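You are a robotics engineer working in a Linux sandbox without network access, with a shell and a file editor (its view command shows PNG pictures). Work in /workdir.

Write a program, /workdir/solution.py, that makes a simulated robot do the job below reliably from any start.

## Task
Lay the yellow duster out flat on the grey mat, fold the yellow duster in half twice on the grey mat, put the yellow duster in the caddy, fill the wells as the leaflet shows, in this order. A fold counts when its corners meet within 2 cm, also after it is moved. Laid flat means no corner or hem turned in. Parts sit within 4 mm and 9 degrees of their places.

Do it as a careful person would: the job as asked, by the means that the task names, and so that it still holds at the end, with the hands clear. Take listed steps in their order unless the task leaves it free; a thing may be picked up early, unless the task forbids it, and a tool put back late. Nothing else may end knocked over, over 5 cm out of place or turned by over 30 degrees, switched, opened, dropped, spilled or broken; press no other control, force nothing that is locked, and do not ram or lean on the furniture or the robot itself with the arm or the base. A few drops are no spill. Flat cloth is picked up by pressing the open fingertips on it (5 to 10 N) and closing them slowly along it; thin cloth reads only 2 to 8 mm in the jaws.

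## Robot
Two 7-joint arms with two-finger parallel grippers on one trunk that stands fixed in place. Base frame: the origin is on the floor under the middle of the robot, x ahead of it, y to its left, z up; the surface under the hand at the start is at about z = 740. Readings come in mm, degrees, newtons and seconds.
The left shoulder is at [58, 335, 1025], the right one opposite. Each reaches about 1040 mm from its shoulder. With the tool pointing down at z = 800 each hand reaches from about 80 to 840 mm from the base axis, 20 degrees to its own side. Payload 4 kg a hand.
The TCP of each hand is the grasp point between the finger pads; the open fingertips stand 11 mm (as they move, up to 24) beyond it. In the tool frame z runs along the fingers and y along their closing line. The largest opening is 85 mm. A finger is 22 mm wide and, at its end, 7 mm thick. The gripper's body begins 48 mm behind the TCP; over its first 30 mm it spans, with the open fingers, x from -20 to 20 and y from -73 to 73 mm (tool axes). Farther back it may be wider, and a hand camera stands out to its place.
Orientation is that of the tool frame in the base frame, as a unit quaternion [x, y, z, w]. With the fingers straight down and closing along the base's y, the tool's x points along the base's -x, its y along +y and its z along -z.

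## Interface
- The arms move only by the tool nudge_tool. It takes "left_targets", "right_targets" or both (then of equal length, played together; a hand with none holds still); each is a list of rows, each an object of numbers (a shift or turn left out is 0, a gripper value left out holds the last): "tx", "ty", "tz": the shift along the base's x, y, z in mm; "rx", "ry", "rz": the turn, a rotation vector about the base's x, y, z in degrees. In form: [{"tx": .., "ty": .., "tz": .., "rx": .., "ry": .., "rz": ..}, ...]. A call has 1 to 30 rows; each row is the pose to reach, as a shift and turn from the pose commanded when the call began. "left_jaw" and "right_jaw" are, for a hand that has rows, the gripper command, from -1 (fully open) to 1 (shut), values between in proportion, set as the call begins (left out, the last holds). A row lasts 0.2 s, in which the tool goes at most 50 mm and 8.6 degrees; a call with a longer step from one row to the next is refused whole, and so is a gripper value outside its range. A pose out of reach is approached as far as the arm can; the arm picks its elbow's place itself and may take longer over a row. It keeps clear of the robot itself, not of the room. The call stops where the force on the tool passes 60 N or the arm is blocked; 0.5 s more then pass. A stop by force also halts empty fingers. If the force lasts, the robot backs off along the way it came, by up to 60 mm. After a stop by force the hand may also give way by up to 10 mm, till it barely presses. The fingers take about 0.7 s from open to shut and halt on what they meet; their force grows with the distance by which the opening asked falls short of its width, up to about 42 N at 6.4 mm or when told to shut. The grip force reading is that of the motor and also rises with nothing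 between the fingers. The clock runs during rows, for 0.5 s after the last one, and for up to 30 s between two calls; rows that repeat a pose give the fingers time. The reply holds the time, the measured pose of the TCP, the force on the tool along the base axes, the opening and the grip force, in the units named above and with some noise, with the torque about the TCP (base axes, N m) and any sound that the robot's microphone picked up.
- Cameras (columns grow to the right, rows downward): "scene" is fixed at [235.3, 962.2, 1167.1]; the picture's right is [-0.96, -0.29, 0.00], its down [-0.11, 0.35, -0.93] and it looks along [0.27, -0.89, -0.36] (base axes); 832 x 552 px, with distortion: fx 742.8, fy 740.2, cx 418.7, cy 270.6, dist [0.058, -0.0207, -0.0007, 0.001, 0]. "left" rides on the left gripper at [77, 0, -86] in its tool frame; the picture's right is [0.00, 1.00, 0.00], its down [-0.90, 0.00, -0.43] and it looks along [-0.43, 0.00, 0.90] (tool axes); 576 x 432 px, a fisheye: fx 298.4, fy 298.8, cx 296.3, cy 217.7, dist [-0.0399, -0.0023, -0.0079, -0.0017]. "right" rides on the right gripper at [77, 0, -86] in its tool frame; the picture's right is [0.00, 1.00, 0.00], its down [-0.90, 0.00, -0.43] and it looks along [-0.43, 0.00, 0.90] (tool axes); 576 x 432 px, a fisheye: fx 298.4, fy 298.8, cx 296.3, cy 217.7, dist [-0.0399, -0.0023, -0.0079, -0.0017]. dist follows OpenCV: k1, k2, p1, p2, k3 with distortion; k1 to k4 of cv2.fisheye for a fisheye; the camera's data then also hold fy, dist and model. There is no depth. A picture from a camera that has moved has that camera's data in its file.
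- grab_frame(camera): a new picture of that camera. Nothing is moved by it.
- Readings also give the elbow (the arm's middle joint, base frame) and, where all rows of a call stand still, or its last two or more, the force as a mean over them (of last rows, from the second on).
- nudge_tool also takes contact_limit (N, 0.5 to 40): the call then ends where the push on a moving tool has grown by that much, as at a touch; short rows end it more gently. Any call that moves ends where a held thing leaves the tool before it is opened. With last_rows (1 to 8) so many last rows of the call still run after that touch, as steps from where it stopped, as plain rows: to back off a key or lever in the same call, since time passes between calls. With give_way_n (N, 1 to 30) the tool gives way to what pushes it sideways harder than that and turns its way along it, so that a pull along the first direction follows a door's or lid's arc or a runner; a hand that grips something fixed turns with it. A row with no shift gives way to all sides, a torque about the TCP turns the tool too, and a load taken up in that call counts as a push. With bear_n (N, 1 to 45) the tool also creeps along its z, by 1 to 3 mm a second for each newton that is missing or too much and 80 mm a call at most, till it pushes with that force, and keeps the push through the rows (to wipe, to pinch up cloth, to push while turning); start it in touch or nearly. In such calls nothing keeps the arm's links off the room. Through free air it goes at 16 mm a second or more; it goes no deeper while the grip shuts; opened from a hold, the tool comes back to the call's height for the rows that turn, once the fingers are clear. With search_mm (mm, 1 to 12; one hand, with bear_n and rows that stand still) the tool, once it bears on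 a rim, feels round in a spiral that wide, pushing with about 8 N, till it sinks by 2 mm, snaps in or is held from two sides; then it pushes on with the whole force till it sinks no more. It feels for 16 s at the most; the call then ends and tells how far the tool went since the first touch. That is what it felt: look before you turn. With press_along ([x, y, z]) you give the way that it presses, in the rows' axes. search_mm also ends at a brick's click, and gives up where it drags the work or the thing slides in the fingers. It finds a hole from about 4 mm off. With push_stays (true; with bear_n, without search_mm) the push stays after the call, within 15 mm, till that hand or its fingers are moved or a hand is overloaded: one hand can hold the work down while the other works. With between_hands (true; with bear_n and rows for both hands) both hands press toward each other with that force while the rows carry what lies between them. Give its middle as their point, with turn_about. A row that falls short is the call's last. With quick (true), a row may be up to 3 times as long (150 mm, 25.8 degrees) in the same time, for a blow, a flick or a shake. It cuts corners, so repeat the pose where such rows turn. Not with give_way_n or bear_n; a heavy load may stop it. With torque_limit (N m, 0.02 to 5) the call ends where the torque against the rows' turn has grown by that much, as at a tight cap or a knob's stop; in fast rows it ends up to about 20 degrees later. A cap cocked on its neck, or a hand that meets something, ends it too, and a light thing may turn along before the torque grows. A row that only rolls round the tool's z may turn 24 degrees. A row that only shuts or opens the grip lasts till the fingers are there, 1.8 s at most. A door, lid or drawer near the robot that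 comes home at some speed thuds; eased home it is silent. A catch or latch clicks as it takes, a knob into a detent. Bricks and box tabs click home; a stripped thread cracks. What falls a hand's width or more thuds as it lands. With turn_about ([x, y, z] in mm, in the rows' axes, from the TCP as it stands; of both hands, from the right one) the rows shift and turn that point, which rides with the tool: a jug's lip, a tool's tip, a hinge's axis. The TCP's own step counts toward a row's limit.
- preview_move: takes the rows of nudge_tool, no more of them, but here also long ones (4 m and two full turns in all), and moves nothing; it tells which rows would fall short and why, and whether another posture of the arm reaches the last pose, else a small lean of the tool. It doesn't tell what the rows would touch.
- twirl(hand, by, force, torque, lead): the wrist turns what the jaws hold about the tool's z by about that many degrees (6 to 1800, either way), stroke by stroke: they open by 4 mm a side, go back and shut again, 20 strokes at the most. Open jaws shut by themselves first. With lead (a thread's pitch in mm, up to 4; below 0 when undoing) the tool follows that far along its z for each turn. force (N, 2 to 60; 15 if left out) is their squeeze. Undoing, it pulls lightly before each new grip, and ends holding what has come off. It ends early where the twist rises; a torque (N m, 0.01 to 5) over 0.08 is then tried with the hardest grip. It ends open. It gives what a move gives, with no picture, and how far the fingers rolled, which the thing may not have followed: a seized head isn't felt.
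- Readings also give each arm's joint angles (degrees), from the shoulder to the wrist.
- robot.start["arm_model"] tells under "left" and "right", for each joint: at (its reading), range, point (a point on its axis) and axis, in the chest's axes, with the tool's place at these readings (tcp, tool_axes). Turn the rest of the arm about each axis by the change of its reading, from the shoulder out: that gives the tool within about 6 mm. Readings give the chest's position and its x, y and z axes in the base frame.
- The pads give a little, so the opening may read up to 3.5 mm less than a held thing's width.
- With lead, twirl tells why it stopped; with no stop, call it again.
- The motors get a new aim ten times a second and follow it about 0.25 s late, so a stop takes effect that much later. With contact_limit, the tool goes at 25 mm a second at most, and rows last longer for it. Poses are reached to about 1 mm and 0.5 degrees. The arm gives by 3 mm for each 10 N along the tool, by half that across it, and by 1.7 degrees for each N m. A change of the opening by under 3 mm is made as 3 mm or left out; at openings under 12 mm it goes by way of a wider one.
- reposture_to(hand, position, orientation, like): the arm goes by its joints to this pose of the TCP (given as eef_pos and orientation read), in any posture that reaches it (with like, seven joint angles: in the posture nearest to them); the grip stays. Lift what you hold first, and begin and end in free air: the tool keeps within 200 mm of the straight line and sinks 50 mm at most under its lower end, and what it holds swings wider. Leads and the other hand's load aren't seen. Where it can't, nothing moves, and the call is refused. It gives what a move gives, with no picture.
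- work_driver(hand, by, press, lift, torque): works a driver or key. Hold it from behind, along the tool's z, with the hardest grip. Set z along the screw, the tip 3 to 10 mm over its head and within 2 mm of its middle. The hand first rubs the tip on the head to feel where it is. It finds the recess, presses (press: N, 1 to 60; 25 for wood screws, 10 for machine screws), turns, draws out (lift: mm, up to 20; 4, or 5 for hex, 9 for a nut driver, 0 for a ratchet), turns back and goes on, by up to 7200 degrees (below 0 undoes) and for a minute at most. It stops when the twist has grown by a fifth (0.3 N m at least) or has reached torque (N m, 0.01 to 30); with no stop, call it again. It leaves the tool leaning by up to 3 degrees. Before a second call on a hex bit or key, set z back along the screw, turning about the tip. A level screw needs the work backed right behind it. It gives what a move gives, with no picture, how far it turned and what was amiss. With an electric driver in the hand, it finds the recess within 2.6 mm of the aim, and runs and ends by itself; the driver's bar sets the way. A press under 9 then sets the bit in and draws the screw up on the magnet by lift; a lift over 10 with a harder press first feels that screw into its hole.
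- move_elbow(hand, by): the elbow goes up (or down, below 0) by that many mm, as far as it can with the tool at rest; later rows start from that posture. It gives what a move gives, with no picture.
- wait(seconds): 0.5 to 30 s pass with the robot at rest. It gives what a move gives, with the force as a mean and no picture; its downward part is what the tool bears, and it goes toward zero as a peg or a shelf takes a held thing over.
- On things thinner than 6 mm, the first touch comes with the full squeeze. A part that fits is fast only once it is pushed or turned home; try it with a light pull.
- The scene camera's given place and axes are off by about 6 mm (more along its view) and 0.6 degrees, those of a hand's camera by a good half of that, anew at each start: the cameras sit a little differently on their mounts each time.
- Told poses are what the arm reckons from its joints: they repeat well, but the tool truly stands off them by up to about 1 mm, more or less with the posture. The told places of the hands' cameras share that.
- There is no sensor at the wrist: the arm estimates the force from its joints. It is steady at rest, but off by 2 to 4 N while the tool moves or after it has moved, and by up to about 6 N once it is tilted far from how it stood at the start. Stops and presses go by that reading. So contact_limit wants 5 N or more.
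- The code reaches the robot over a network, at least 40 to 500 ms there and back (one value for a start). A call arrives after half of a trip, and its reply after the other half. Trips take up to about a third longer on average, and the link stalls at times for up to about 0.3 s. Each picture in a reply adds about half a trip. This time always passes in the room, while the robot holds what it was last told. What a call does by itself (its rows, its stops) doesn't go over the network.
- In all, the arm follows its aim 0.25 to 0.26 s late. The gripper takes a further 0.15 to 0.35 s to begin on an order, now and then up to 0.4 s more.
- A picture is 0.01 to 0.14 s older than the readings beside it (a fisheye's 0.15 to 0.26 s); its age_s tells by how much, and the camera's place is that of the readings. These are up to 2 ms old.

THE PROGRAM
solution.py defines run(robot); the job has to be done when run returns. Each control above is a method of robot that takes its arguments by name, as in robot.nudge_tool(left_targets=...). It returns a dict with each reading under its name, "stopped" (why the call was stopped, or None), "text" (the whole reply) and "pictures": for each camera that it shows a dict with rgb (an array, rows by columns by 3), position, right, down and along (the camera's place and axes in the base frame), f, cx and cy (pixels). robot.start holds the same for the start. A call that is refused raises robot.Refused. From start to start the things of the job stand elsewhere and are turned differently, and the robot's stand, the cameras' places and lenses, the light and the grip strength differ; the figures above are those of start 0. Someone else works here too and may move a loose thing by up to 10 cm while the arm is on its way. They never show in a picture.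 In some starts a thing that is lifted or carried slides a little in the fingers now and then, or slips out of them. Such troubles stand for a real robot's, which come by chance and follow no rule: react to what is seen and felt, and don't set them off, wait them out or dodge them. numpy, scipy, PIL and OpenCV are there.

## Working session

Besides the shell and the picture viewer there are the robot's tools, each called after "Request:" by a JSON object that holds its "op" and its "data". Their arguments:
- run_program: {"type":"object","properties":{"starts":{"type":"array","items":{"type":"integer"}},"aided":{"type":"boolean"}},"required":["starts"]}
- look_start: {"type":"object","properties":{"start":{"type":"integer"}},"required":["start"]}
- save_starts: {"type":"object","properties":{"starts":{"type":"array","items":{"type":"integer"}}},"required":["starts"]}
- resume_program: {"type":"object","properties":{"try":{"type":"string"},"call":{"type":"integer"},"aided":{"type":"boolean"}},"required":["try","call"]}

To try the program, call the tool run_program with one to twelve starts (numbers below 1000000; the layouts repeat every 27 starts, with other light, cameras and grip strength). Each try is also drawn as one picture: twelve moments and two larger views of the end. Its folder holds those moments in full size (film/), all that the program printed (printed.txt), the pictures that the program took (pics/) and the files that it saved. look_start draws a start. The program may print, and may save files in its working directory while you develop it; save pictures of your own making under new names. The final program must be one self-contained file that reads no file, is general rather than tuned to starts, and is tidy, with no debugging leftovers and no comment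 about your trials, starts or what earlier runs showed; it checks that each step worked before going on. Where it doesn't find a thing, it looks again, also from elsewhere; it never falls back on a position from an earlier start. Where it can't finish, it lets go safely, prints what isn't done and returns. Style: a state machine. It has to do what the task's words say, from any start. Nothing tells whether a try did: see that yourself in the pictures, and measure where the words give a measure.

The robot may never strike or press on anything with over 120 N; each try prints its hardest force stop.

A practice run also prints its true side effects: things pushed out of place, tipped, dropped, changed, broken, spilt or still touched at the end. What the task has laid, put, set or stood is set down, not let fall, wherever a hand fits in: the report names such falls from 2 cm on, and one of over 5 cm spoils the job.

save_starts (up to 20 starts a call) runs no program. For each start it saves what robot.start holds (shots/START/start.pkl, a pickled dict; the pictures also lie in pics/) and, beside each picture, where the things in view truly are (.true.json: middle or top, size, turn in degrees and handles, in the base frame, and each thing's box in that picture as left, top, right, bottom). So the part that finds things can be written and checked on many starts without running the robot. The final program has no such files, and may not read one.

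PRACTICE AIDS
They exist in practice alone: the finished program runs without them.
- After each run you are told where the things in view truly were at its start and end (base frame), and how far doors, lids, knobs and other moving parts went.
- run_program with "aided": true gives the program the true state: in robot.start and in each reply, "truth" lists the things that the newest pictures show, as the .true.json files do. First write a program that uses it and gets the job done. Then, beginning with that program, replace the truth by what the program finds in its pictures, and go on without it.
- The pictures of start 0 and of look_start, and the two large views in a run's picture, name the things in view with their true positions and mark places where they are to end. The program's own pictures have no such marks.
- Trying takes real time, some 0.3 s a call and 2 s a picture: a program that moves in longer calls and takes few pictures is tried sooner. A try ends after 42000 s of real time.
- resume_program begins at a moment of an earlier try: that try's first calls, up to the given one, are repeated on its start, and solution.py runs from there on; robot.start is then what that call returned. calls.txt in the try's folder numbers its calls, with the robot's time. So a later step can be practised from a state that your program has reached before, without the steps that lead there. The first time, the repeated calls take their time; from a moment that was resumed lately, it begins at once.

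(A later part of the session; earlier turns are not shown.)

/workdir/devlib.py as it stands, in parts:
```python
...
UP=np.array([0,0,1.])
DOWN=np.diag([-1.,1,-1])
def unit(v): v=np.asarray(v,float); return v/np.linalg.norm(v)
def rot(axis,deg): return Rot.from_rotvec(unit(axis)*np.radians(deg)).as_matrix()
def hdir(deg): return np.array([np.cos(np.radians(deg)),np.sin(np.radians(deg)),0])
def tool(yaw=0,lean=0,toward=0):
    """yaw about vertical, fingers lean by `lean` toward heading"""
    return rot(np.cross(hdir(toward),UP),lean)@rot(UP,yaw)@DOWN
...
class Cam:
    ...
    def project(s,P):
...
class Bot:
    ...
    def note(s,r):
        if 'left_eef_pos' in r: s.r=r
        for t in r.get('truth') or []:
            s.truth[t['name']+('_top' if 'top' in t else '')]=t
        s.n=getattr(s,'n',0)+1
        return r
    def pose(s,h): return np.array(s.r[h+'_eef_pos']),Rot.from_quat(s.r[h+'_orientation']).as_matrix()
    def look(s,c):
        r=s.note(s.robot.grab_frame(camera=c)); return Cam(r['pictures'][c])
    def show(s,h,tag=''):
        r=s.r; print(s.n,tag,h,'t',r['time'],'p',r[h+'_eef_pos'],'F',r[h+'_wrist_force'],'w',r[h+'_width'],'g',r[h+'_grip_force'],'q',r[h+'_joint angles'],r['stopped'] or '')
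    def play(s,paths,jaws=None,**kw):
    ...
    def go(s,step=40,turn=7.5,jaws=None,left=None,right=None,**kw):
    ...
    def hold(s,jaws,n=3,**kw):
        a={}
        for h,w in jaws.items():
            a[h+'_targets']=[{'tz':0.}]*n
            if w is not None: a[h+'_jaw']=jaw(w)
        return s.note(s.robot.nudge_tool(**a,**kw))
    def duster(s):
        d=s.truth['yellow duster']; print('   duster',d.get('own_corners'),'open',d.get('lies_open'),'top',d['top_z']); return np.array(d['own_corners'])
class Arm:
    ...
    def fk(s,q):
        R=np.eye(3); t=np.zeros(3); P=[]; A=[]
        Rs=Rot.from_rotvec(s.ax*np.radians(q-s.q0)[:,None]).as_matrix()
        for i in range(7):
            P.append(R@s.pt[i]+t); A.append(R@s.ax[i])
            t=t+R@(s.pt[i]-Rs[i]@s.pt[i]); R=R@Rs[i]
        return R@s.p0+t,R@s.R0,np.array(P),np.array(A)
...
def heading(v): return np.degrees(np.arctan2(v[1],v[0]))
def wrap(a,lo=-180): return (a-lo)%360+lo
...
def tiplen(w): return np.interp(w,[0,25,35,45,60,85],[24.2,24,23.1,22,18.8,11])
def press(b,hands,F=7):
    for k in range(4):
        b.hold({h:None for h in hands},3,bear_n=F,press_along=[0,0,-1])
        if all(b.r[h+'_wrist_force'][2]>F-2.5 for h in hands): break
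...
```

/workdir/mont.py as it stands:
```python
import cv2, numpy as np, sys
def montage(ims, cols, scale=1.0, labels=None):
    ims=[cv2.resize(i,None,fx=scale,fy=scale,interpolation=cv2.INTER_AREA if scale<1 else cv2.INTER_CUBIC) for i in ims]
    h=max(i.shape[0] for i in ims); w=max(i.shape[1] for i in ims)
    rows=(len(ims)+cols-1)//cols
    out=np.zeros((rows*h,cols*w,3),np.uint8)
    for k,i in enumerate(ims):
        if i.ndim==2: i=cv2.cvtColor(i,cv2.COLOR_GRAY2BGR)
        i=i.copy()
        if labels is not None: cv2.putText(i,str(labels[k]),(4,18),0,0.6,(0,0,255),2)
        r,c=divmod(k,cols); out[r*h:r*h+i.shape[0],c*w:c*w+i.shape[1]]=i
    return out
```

View /workdir/v/a.png

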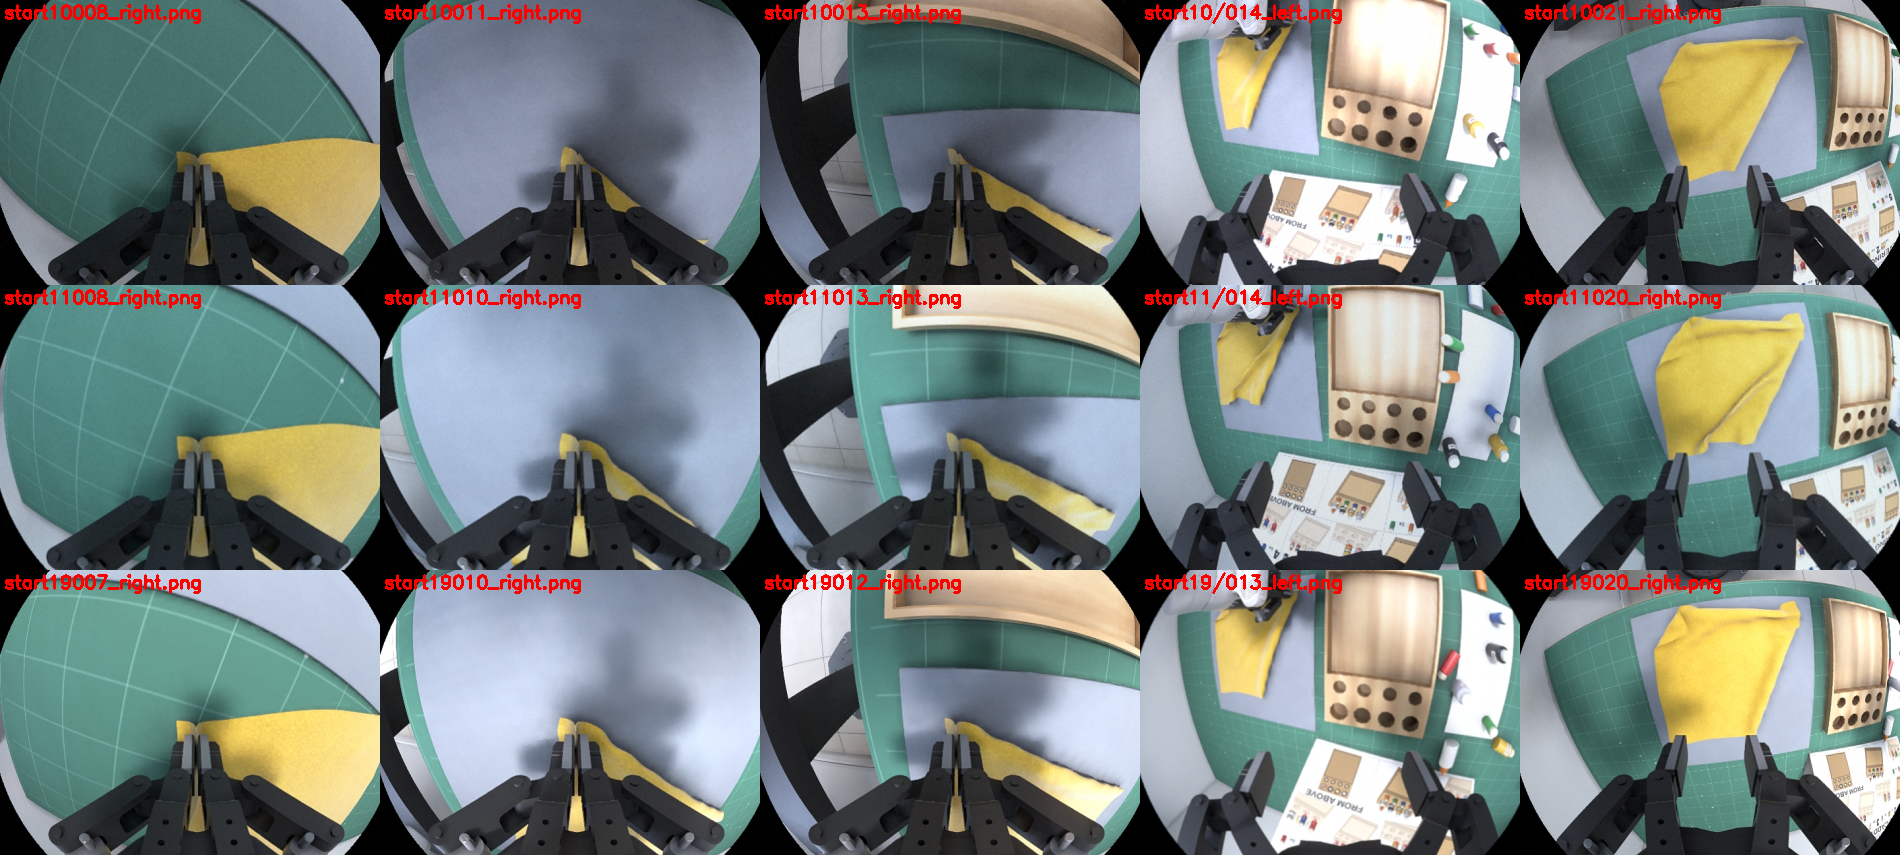

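```bash
cd /workdir; cat >> devlib.py <<'E'
SH={'left':np.array([60,335,1025.]),'right':np.array([60,-335,1025.])}
def minlean(h,g,t,lim=715):
    for lean in range(0,66,2):
        w=g-333*(hdir(t)*np.sin(np.radians(lean))-UP*np.cos(np.radians(lean)))
        if np.linalg.norm(w-SH[h])<lim: break
    return lean
def tcp(g,R,w):
    """TCP such that the lowest fingertip edge is at g"""
    s=R[2,0]; side=-np.clip(s*8,-1,1)*11
    return g-R[:,2]*tiplen(w)-R[:,0]*side
def pinch(b,goals,w0=38,F=7,**kw):
    def at(dz): return {h:(tcp(g,R,w0)+UP*dz,R) for h,(g,R) in goals.items()}
    a,c=at(40),at(2)
    b.go(**{h:[a[h],c[h]] for h in goals},jaws={h:w0 for h in goals})
    press(b,goals,F)
    for h in goals: b.show(h,'bear')
    b.hold({h:0 for h in goals},2,bear_n=F,press_along=[0,0,-1])
    for h in goals: b.show(h,'close')
def slerp(A,B,t): return Rot.from_rotvec(t*Rot.from_matrix(B@A.T).as_rotvec()).as_matrix()@A
E
cat > solution.py <<'E'
import sys; sys.path.insert(0,'/workdir')
from devlib import *
def run(robot):
    b=Bot(robot)
    C=b.duster(); M=np.array(b.truth['grey mat']['centre']); my=wrap(b.truth['grey mat']['yaw']+90)
    e=unit((C[1]-C[2])*[1,1,0]); th=heading(e); n=np.cross(e,UP)
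    gl=C[2]+32*e+18*n; gl[2]=741
    gr=C[1]-18*e+32*n; gr[2]=741
    ll=minlean('left',gl,th-85); lr=minlean('right',gr,th); print('leans',ll,lr)
    ll=max(ll,20)
    RL=tool(95+th,ll,th-85); RR=tool(th-180,lr,th)
    pr,_=b.pose('right')
    b.go(right=[(pr+[100,-80,0],tool(-90)),(gr+[-60,0,180],RR)],left=[([500,200,1000],tool(50)),([500,150,1000],tool(95+th,ll,th-85))])
    pinch(b,{'right':(gr,RR)})
    b.go(left=(gl+[0,80,140],RL)); b.show('left'); b.show('right')
    pinch(b,{'left':(gl,RL)})
    b.look('right'); b.look('left'); b.look('scene')
    pl,_=b.pose('left'); pr,_=b.pose('right')
    half=np.linalg.norm((gl-gr))/2-2
    mid0=(gl+gr)/2; a0=heading(gr-gl)
    ex=hdir(my); mid1=M-ex*140; mid1[2]=744+310; a1=my-90-(th-a0)
    L=[];Rr=[]
    N=16
    for k in range(1,N+1):
        t=k/N; m=mid0+(mid1-mid0)*t; m[2]=mid0[2]+(mid1[2]-mid0[2])*min(1,t**0.8); a=a0+(a1-a0)*t; d=a-a0
        Rl=tool(95+th+d,ll*(1-t),th-85+d); Rq=tool(th-180+d,lr*(1-t),th+d)
        L.append((tcp(m-hdir(a)*half,Rl,0),Rl)); Rr.append((tcp(m+hdir(a)*half,Rq,0),Rq))
    b.go(left=L,right=Rr,step=25,turn=5); b.show('left','up'); b.show('right','up')
    b.look('scene'); b.look('left'); b.duster()
    end=M+ex*(151-25); end[2]=747
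    L=[];Rr=[]; le=minlean('left',end-hdir(a1)*half,my)
    for t,m in [(0.1,mid1+[0,0,-30]),(0.9,end-ex*25+[0,0,22]),(1,end)]:
        Rl=tool(95+th+d,le*t,my); Rq=tool(th-180+d)
        L.append((tcp(m-hdir(a1)*half,Rl,0),Rl)); Rr.append((tcp(m+hdir(a1)*half,Rq,0),Rq))
    b.go(left=L,right=Rr,step=20,turn=5); b.show('left','down'); b.show('right','down')
    b.look('scene'); b.look('left'); b.look('right'); b.duster()
    press(b,['left','right'],5)
    b.hold({'right':38,'left':38},2,bear_n=5,press_along=[0,0,-1]); b.show('right','open');b.show('left','open')
    pl,_=b.pose('left'); pr,_=b.pose('right')
    b.go(left=(pl+[0,0,50],None),right=(pr+[0,0,50],None))
    b.look('left'); b.look('right')
    b.go(left=(M+[0,0,300],tool(0)),right=(M+[-100,-250,300],None))
    b.look('left'); b.look('scene');b.duster()
E
```

```text
(no output)
```

Request:
{"op": "run_program", "data": {"starts": [19,11], "aided": true}}

```text
start 19: the program crashed; ended at 26 s after 16 calls; force stops 0; side effects: sk cloth is still touched; picture: runs/010_start19/film.png
truly, at the start (base frame, mm): yellow duster middle [697.0, -361.0, 740.0], its own corners [[893.0, -461.0, 741.0], [796.0, -174.0, 742.0], [508.0, -271.0, 741.0], [620.0, -462.0, 753.0]], 99% lying open; grey mat top [545.0, -10.0, 744.0], turned -91.0 degrees; caddy top [478.0, 308.0, 746.0], turned -91.0 degrees; caddy middle [527.0, 307.0, 755.0], turned -91.0 degrees; silver paint bottle middle [575.0, 460.0, 783.0], turned -141.0 degrees; gold paint bottle middle [688.0, 628.0, 755.0], turned -18.0 degrees; black paint bottle middle [490.0, 525.0, 783.0], turned 73.0 degrees; white glue bottle middle [737.0, 480.0, 757.0], turned 93.0 degrees; red paint dauber middle [538.0, 433.0, 751.0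], turned 64.0 degrees; blue paint dauber middle [425.0, 527.0, 776.0], turned -22.0 degrees; green paint dauber middle [632.0, 546.0, 776.0], turned -180.0 degrees; orange paint dauber middle [345.0, 501.0, 751.0], turned -89.0 degrees; bottle board middle [530.0, 520.0, 743.0], turned -90.0 degrees; caddy leaflet middle [866.0, 366.0, 873.0], turned -96.0 degrees; grey mat middle [545.0, -10.0, 742.0], turned -91.0 degrees
truly, at the end (base frame, mm): yellow duster middle [701.0, -353.0, 741.0], its own corners [[903.0, -439.0, 741.0], [803.0, -190.0, 741.0], [512.0, -265.0, 741.0], [637.0, -449.0, 743.0]], 96% lying open; grey mat top [545.0, -10.0, 744.0], turned -91.0 degrees; caddy top [478.0, 308.0, 746.0], turned -91.0 degrees; caddy middle [527.0, 307.0, 755.0], turned -91.0 degrees; silver paint bottle middle [575.0, 460.0, 783.0], turned -141.0 degrees; gold paint bottle middle [688.0, 628.0, 755.0], turned -18.0 degrees; black paint bottle middle [490.0, 525.0, 783.0], turned 73.0 degrees; white glue bottle middle [737.0, 480.0, 757.0], turned 93.0 degrees; red paint dauber middle [538.0, 433.0, 751.0], turned 64.0 degrees; blue paint dauber middle [425.0, 527.0, 776.0], turned -22.0 degrees; green paint dauber middle [632.0, 546.0, 776.0], turned -180.0 degrees; orange paint dauber middle [345.0, 501.0, 751.0], turned -89.0 degrees; grey mat middle [545.0, -10.0, 742.0], turned -91.0 degrees; bottle board middle [530.0, 520.0, 743.0], turned -90.0 degrees; caddy leaflet middle [866.0, 366.0, 873.0], turned -96.0 degrees
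   duster [[893.0, -461.0, 741.0], [796.0, -174.0, 742.0], [508.0, -271.0, 741.0], [620.0, -462.0, 753.0]] open 0.99 top 753.0
leans 14 6
3 bear right t 8.0 p [796.4, -208.1, 764.8] F [-1.6, -0.2, 6.1] w 38.4 g 0.2 q [14.8, 75.3, 29.6, 27.8, -30.9, 74.4, 17.7] 
4 close right t 14.0 p [797.4, -208.1, 766.1] F [0.7, -0.6, 6.9] w 1.9 g 12.9 q [14.7, 75.4, 29.5, 27.4, -30.8, 74.6, 17.7] 
5  left t 14.9 p [506.0, 238.3, 998.7] F [0.7, -0.1, -0.7] w 85.2 g 0.1 q [51.7, 69.2, 118.9, 89.0, -67.0, 117.2, -175.6] 
5  right t 14.9 p [797.4, -208.1, 766.1] F [0.7, -0.8, 7.3] w 1.9 g 12.7 q [14.7, 75.4, 29.5, 27.4, -30.8, 74.6, 17.7] 
10 bear left t 22.1 p [504.8, 236.4, 976.5] F [-0.7, 0.5, 0.9] w 38.1 g 0.2 q [52.5, 70.9, 117.7, 92.1, -68.2, 115.3, -174.8] 
11 close left t 23.9 p [504.5, 236.3, 973.7] F [0.5, 0.6, 1.8] w 0.0 g 29.7 q [52.6, 71.1, 117.5, 92.5, -68.3, 115.0, -174.7] 
Traceback (most recent call last):
  File "solution.py", line 28, in run
    b.go(left=L,right=Rr,step=25,turn=5); b.show('left','up'); b.show('right','up')
    ~~~~^^^^^^^^^^^^^^^^^^^^^^^^^^^^^^^^
  File "/workdir/devlib.py", line 80, in go
    return s.play(paths,jaws,**kw)
           ~~~~~~^^^^^^^^^^^^^^^^^
  File "/workdir/devlib.py", line 63, in play
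    r=s.note(s.robot.nudge_tool(**a,**kw))
             ~~~~~~~~~~~~~~~~~~^^^^^^^^^^
Refused: row 1 steps farther than a row can; nothing moved

start 11: the program ran to its end; ended at 55 s after 31 calls; force stops 0; side effects: none; picture: runs/010_start11/film.png
truly, at the start (base frame, mm): yellow duster middle [735.0, -456.0, 741.0], its own corners [[940.0, -536.0, 741.0], [815.0, -261.0, 742.0], [538.0, -385.0, 741.0], [680.0, -540.0, 749.0]], 98% lying open; grey mat top [595.0, -100.0, 744.0], turned -86.0 degrees; caddy top [531.0, 220.0, 746.0], turned -90.0 degrees; caddy middle [580.0, 220.0, 755.0], turned -90.0 degrees; silver paint bottle middle [399.0, 395.0, 755.0], turned -94.0 degrees; gold paint bottle middle [690.0, 477.0, 783.0], turned -159.0 degrees; black paint bottle middle [715.0, 368.0, 783.0], turned -123.0 degrees; white glue bottle middle [648.0, 558.0, 757.0], turned -7.0 degrees; red paint dauber middle [423.0, 445.0, 770.0], turned -60.0 degrees; blue paint dauber middle [628.0, 443.0, 776.0], turned 170.0 degrees; green paint dauber middle [520.0, 338.0, 769.0], turned 103.0 degrees; orange paint dauber middle [580.0, 337.0, 770.0], turned 56.0 degrees; grey mat middle [595.0, -100.0, 742.0], turned -86.0 degrees; bottle board middle [595.0, 422.0, 743.0], turned -93.0 degrees
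truly, at the end (base frame, mm): yellow duster middle [548.0, -219.0, 754.0], its own corners [[510.0, -182.0, 745.0], [711.0, -222.0, 745.0], [509.0, -233.0, 745.0], [388.0, -285.0, 741.0]], 52% lying open; grey mat top [595.0, -100.0, 744.0], turned -86.0 degrees; caddy top [531.0, 220.0, 746.0], turned -90.0 degrees; caddy middle [580.0, 220.0, 755.0], turned -90.0 degrees; silver paint bottle middle [399.0, 395.0, 755.0], turned -94.0 degrees; gold paint bottle middle [690.0, 477.0, 783.0], turned -159.0 degrees; black paint bottle middle [715.0, 368.0, 783.0], turned -123.0 degrees; white glue bottle middle [648.0, 558.0, 757.0], turned -7.0 degrees; red paint dauber middle [423.0, 445.0, 770.0], turned -60.0 degrees; blue paint dauber middle [628.0, 443.0, 776.0], turned 170.0 degrees; green paint dauber middle [520.0, 338.0, 769.0], turned 103.0 degrees; orange paint dauber middle [580.0, 337.0, 770.0], turned 56.0 degrees; grey mat middle [595.0, -100.0, 742.0], turned -86.0 degrees; caddy leaflet middle [908.0, 171.0, 873.0], turned -87.0 degrees
   duster [[940.0, -536.0, 741.0], [815.0, -261.0, 742.0], [538.0, -385.0, 741.0], [680.0, -540.0, 749.0]] open 0.98 top 754.0
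leans 32 8
3 bear right t 8.9 p [818.9, -294.0, 764.5] F [0.2, 2.3, 7.1] w 38.1 g 0.9 q [1.2, 76.8, 0.1, 22.4, -3.7, 73.4, 23.6] 
4 close right t 14.8 p [819.6, -291.9, 766.0] F [-0.6, 2.6, 7.2] w 2.1 g 7.8 q [1.3, 76.7, 0.0, 22.4, -3.7, 73.4, 23.8] 
5  left t 18.0 p [574.8, -309.3, 880.6] F [1.2, -0.5, -0.1] w 85.2 g 0.0 q [46.3, 59.6, -6.7, 48.3, -1.4, 41.2, 13.5] 
5  right t 18.0 p [819.5, -292.0, 766.0] F [-1.3, 2.0, 6.4] w 2.1 g 7.4 q [1.3, 76.7, 0.0, 22.4, -3.7, 73.4, 23.8] 
10 bear left t 27.1 p [573.2, -342.9, 814.1] F [0.4, -1.3, 0.2] w 38.4 g 0.0 q [38.1, 74.4, -47.4, 40.9, 51.6, 45.5, -9.5] 
11 close left t 29.1 p [573.5, -343.3, 810.5] F [1.3, -0.8, 0.7] w 0.0 g 28.0 q [38.1, 74.8, -47.5, 40.8, 51.5, 45.2, -8.8] 
16 up left t 38.2 p [454.1, 15.5, 1077.5] F [1.0, -0.2, 0.2] w 0.0 g 27.8 q [6.1, 47.3, -82.9, 63.9, 48.2, 102.4, 98.9] 
16 up right t 38.2 p [457.5, -235.1, 1078.4] F [1.6, 0.6, -0.5] w 2.1 g 7.8 q [31.1, 13.7, 23.6, 85.6, -5.7, 81.9, -93.3] 
   duster [[440.0, -193.0, 806.0], [466.0, -242.0, 1039.0], [498.0, -246.0, 802.0], [388.0, -284.0, 741.0]] open 0.19 top 1068.0
19 down left t 44.2 p [721.7, 34.8, 771.4] F [1.5, -0.2, 2.0] w 0.0 g 27.6 q [14.0, 81.3, -66.0, 29.1, 67.4, 83.9, 130.6] 
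19 down right t 44.2 p [722.1, -215.5, 771.0] F [0.4, -0.9, 0.3] w 2.1 g 7.7 q [16.3, 65.7, 18.8, 47.7, -18.2, 69.0, -87.5] 
   duster [[509.0, -183.0, 745.0], [710.0, -223.0, 744.0], [508.0, -233.0, 745.0], [387.0, -285.0, 741.0]] open 0.51 top 787.0
25 open right t 49.8 p [723.8, -215.8, 767.7] F [0.7, -0.9, 5.0] w 38.4 g 0.1 q [16.1, 65.9, 18.7, 47.8, -18.3, 68.3, -87.3] 
25 open left t 49.8 p [722.0, 34.5, 767.2] F [0.4, -1.0, 4.2] w 38.1 g 0.1 q [13.9, 81.5, -65.6, 29.5, 67.5, 83.3, 130.2] 
   duster [[510.0, -182.0, 745.0], [711.0, -222.0, 745.0], [509.0, -233.0, 745.0], [388.0, -285.0, 741.0]] open 0.52 top 781.0
```

```bash
cd /workdir; cat > pics.py <<'E'
import sys,glob
from mont import *
run=sys.argv[1]
lo=int(sys.argv[2]) if len(sys.argv)>2 else 1; hi=int(sys.argv[3]) if len(sys.argv)>3 else 9999
cols=int(sys.argv[4]) if len(sys.argv)>4 else 4; sc=float(sys.argv[5]) if len(sys.argv)>5 else 0.8
cam=sys.argv[6] if len(sys.argv)>6 else ''
fs=[f for f in sorted(glob.glob(f'runs/{run}*/pics/*.png')) if lo<=int(f.split('/')[-1].split('_')[0])<=hi and cam in f.split('/')[-1]]
ims=[cv2.imread(f) for f in fs]
ims=[cv2.resize(i,(576,382),interpolation=cv2.INTER_AREA) if i.shape[1]>576 and cam!='scene' else i for i in ims]
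cv2.imwrite('v/a.png',montage(ims,cols,sc,[f.split('/')[1].split('start')[-1]+' '+f.split('/')[-1][:-4] for f in fs])); print(len(fs))
E
python3 pics.py 010 1 999 6 0.56
```

```text
15
```

View /workdir/v/a.png

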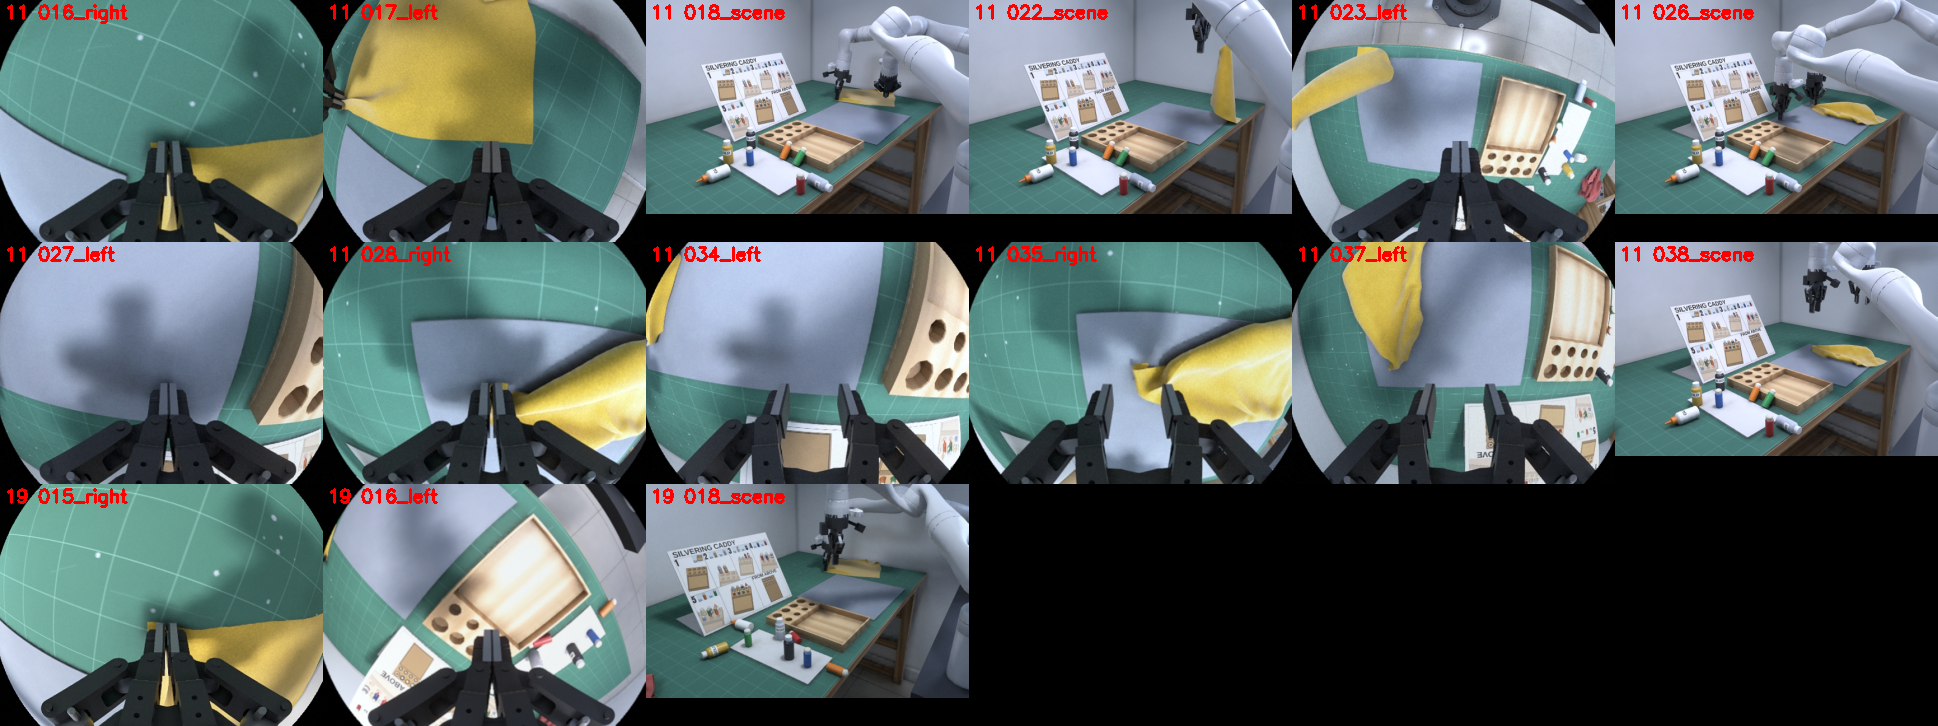

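```bash
cd /workdir; python3 - <<'E'
from devlib import *
np.set_printoptions(precision=0,suppress=True,linewidth=170)
for s in range(40):
    st=pickle.load(open(f'shots/{s}/start.pkl','rb')); 
    l=np.array(st['left_joint angles']); r=np.array(st['right_joint angles'])
    if l[6]<100 or r[6]<100 or s<4: print(s,l,st['left_orientation'],r)
def segd(a,b,c,d):
    t=np.linspace(0,1,30)[:,None]; A=a+(b-a)*t; B=c+(d-c)*t
    return np.linalg.norm(A[:,None]-B[None],axis=2).min()
L=Arm(st,'left');R=Arm(st,'right')
for ql in ([38.1, 74.4, -47.4, 40.9, 51.6, 45.5, -9.5],[46.3, 59.6, -6.7, 48.3, -1.4, 41.2, 13.5]):
    p,_,P,_=L.fk(np.array(ql)); A=[P[1],P[3],P[5],p]
    p,_,P,_=R.fk(np.array([1.3, 76.7, 0.0, 22.4, -3.7, 73.4, 23.8])); B=[P[1],P[3],P[5],p]
    print(np.array(A),np.array(B)); print(np.array([[segd(A[i],A[i+1],B[j],B[j+1]) for j in range(3)] for i in range(3)]))
E
cat runs/010_start11/calls.txt | head -20
```

```text
0 [-23.  21. -47.  81.  16.  84. 156.] [0.0, 1.0, 0.0, 0.0] [ -2.  20. -41.  83.  14.  81. 140.]
1 [ -34.   28.   46.   80.  -20.   81. -100.] [0.0, 1.0, 0.001, 0.0] [ 22.  28. -20.  82.  10.  72. 137.]
2 [  28.   28.   48.   84.  -21.   77. -158.] [0.001, 1.0, 0.0, 0.0] [ -9.  18. -45.  84.  12.  83. 144.]
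3 [-37.  25. -67.  83.  23.  87. 151.] [0.0, 1.0, 0.0, 0.001] [ 36.  16.  -8.  82.   2.  82. 135.]
5 [  27.   16.   55.   86.  -13.   85. -152.] [0.0, 1.0, 0.0, 0.0] [ 22.  23. -16.  77.   6.  81. 142.]
6 [  25.   33.   43.   80.  -23.   76. -161.] [0.0, 1.0, -0.002, 0.001] [ -7.  34. -45.  81.  24.  75. 141.]
7 [  15.   22.   34.   86.  -12.   76. -160.] [0.0, 1.0, 0.0, 0.0] [ 10.  36. -29.  72.  17.  76. 141.]
10 [  42.   27.   77.   92.  -27.   83. -143.] [0.0, 1.0, 0.0, -0.001] [  5.  20. -33.  80.  11.  83. 142.]
12 [  18.   21.   38.   91.  -13.   73. -158.] [0.0, 1.0, 0.0, 0.0] [ 46.  23.  -0.  85.   0.  73. 133.]
13 [  45.   24.   70.   90.  -22.   82. -154.] [0.0, 1.0, 0.001, 0.0] [ 26.  24. -11.  79.   5.  77. 142.]
16 [  30.   34.   70.   89.  -32.   80. -137.] [0.001, 1.0, 0.0, 0.001] [ 23.  22. -15.  72.   6.  86. 142.]
19 [   3.   37.   46.   72.  -26.   81. -140.] [0.0, 1.0, 0.0, 0.001] [ 44.  17.   1.  78.  -0.  85. 136.]
20 [   5.   14.   26.   89.   -6.   78. -158.] [-0.001, 1.0, 0.0, 0.0] [ 21.  23. -19.  73.   7.  85. 141.]
23 [  16.   27.   53.   76.  -21.   88. -145.] [0.001, 1.0, 0.0, 0.002] [ 35.  17. -11.  81.   3.  83. 134.]
24 [   6.   21.   34.   88.  -12.   74. -150.] [0.0, 1.0, 0.001, 0.001] [ 21.  24. -19.  78.   8.  79. 140.]
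25 [  15.   18.   44.   91.  -13.   76. -149.] [0.001, 1.0, 0.0, 0.0] [ 22.  23. -18.  71.   7.  87. 141.]
30 [  13.   16.   34.   88.   -9.   79. -158.] [-0.001, 1.0, 0.0, 0.0] [ 17.  26. -25.  81.  11.  75. 138.]
31 [  35.   23.   62.   82.  -20.   87. -153.] [0.0, 1.0, 0.0, -0.001] [ 15.  21. -23.  76.   8.  84. 143.]
32 [  28.   24.   52.   86.  -19.   80. -155.] [0.0, 1.0, 0.0, 0.0] [ 45.  20.  -1.  78.   0.  83. 134.]
34 [  29.   25.   53.   88.  -20.   77. -154.] [-0.002, 1.0, 0.001, 0.0] [ 39.  19.  -6.  87.   2.  74. 134.]
[[  63.  334. 1025.]
 [ 382.   87. 1143.]
 [ 495. -200. 1077.]
 [ 574. -343.  814.]] [[  60. -335. 1025.]
 [ 469. -326. 1122.]
 [ 780. -312. 1072.]
 [ 820. -292.  766.]]
[[416. 422. 567.]
 [136. 131. 306.]
 [136. 128. 242.]]
[[  64.  334. 1025.]
 [ 314.   72. 1239.]
 [ 496. -167. 1144.]
 [ 575. -309.  881.]] [[  60. -335. 1025.]
 [ 469. -326. 1122.]
 [ 780. -312. 1072.]
 [ 820. -292.  766.]]
[[427. 443. 626.]
 [163. 160. 327.]
 [138. 122. 228.]]
1 5.6 s nudge_tool
2 7.5 s nudge_tool
3 8.9 s nudge_tool
4 14.8 s nudge_tool
5 18.0 s nudge_tool
6 21.7 s nudge_tool
7 23.1 s nudge_tool
8 24.4 s nudge_tool
9 25.8 s nudge_tool
10 27.1 s nudge_tool
11 29.1 s nudge_tool
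12 29.3 s grab_frame
13 29.7 s grab_frame
14 30.1 s grab_frame
15 37.0 s nudge_tool
16 38.2 s nudge_tool
17 38.4 s grab_frame
18 38.8 s grab_frame
19 44.2 s nudge_tool
20 44.5 s grab_frame
```

```bash
cd /workdir; python3 - <<'E'
from devlib import *
from mont import *
ims=[]
for s in (23,8,1):
    st=pickle.load(open(f'shots/{s}/start.pkl','rb')); c=Cam(st['pictures']['scene'])
    p=np.array(st['left_eef_pos']); R=Rot.from_quat(st['left_orientation']).as_matrix()
    print(s,(c.pos-p)@R)
    X,Z=np.meshgrid(np.arange(-120,130,1/2.5),np.arange(-200,40,1/2.5))
    P=p+X[...,None]*R[:,0]+Z[...,None]*R[:,2]
    uv=c.project(P).astype(np.float32); im=cv2.remap(c.rgb,uv[...,0],uv[...,1],cv2.INTER_CUBIC)[...,::-1].copy()
    im=(255*(im/255.)**0.6).astype(np.uint8)
    for x in range(-120,130,20):
        cv2.line(im,(int((x+120)*2.5),0),(int((x+120)*2.5),600),(0,200,0),1); cv2.putText(im,str(x),(int((x+120)*2.5),590),0,0.4,(0,0,255))
    for z in range(-200,40,20):
        cv2.line(im,(0,int((z+200)*2.5)),(625,int((z+200)*2.5)),(0,200,0),1); cv2.putText(im,str(z),(0,int((z+200)*2.5)),0,0.4,(0,0,255))
    ims.append(im)
cv2.imwrite('v/a.png',montage(ims,3))
E
```

```text
23 [ 220.18620057  660.1601138  -209.0797724 ]
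8 [   8.27628105 1049.62371895 -410.81895256]
1 [ 558.3         223.195354   -197.45400465]
```

View /workdir/v/a.png

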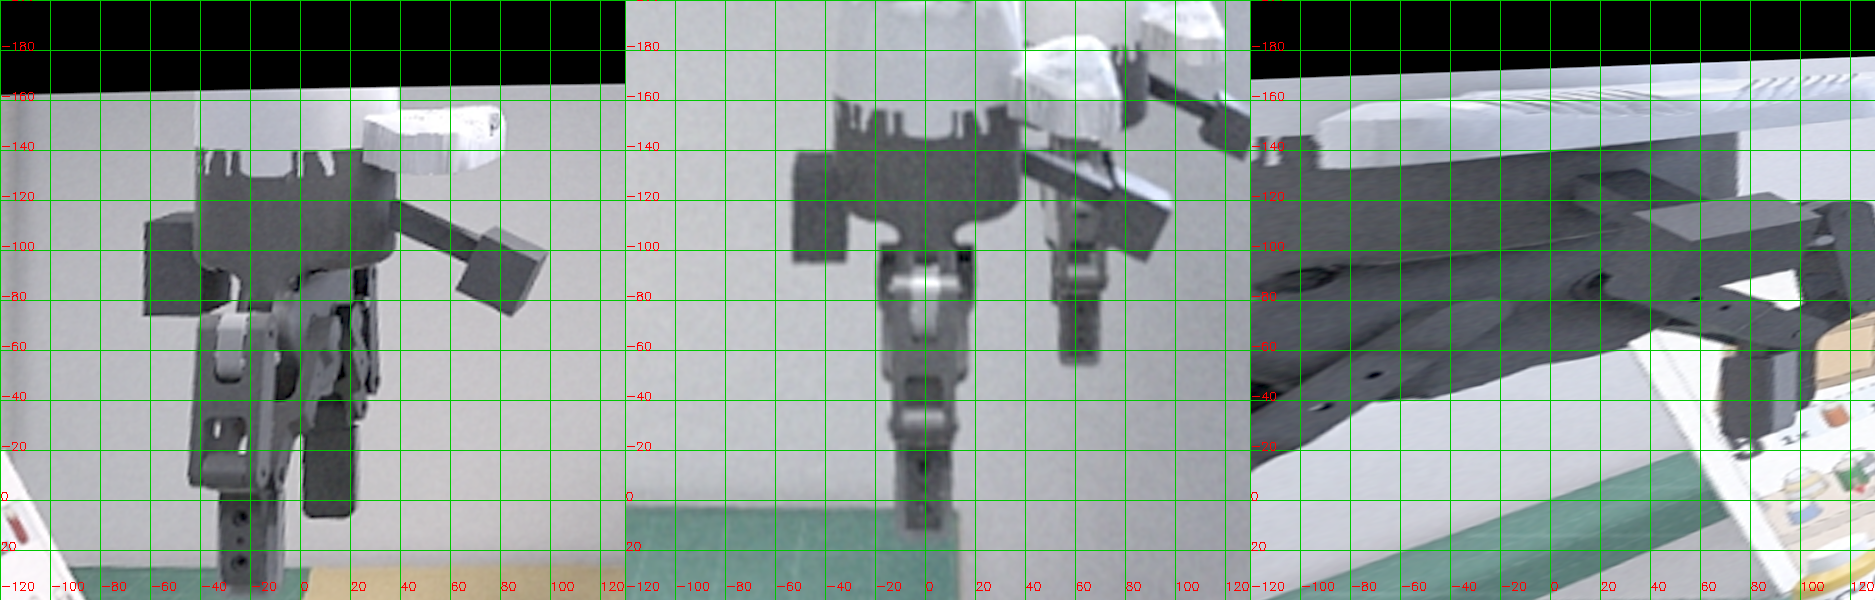

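```bash
cd /workdir; cat >> devlib.py <<'E'
def split(R):
    z=R[:,2]; ax=np.cross(-UP,z); s=np.linalg.norm(ax); lean=np.arctan2(s,-z[2])
    w=ax/s*lean if s>1e-9 else np.zeros(3)
    T=Rot.from_rotvec(-w).as_matrix()@R
    return w,heading(-T[:,0])
def join(w,yaw): return Rot.from_rotvec(w).as_matrix()@rot(UP,yaw)@DOWN
def bearing(h,p,R): return heading(p-310*R[:,2]-SH[h])
def wound(b,h):
    p,R=b.pose(h); q=b.r[h+'_joint angles']; tw=q[6]+q[4]*np.cos(np.radians(q[5]))
    est=bearing(h,p,R)+180+(tw if h=='right' else -tw)
    return wrap(split(R)[1],est-180)
def travel(b,jaws=None,step=45,turn=8,**goals):
    goals={h:(g if isinstance(g,list) else [g]) for h,g in goals.items()}
    cur={h:(b.pose(h)[0],split(b.pose(h)[1])[0],wound(b,h)) for h in goals}; paths={h:[] for h in goals}
    for i in range(len(next(iter(goals.values())))):
        nxt={}
        for h,g in goals.items():
            p,R=g[i]; p=np.asarray(p,float)
            if R is None: nxt[h]=(p,cur[h][1],cur[h][2])
            else:
                w,y=split(R); nxt[h]=(p,w,wrap(y,bearing(h,p,R)))
        n=max(max(np.linalg.norm(nxt[h][0]-cur[h][0])/step,np.hypot(np.degrees(np.linalg.norm(nxt[h][1]-cur[h][1])),nxt[h][2]-cur[h][2])/turn*1.1) for h in goals)
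        n=max(1,int(np.ceil(n)))
        for h in goals:
            for k in range(1,n+1):
                p,w,y=[a+(c-a)*k/n for a,c in zip(cur[h],nxt[h])]
                paths[h].append((p,join(w,y)))
        cur=nxt
    r=b.play(paths,jaws)
    for h in goals:
        err=np.linalg.norm(b.pose(h)[0]-paths[h][-1][0])
        if err>4: print('SHORT',h,err,r['stopped'],r[h+'_joint angles'])
    return r
E
python3 - <<'E'
s=open('/workdir/solution.py').read()
a=s.index("    ll=max(ll,20)"); c=s.index("    pinch(b,{'left'")
s=s[:a]+'''    ll=max(ll,48)
    RL=tool(95+th,ll,th-85); RR=tool(th-180,lr,th)
    pr,_=b.pose('right')
    travel(b,right=(gr+[-60,0,200],RR),left=([520,gl[1]+280,950],RL))
    pinch(b,{'right':(gr,RR)})
    b.go(left=(gl+[0,80,90],RL)); b.show('left'); b.show('right')
'''+s[c:]
s=s.replace("b.go(left=(M+[0,0,300],tool(0)),right=(M+[-100,-250,300],None))","travel(b,left=(M+[20,0,300],tool(0)),right=(M+[-100,-250,300],None))")
open('/workdir/solution.py','w').write(s)
E
```

```text
(no output)
```

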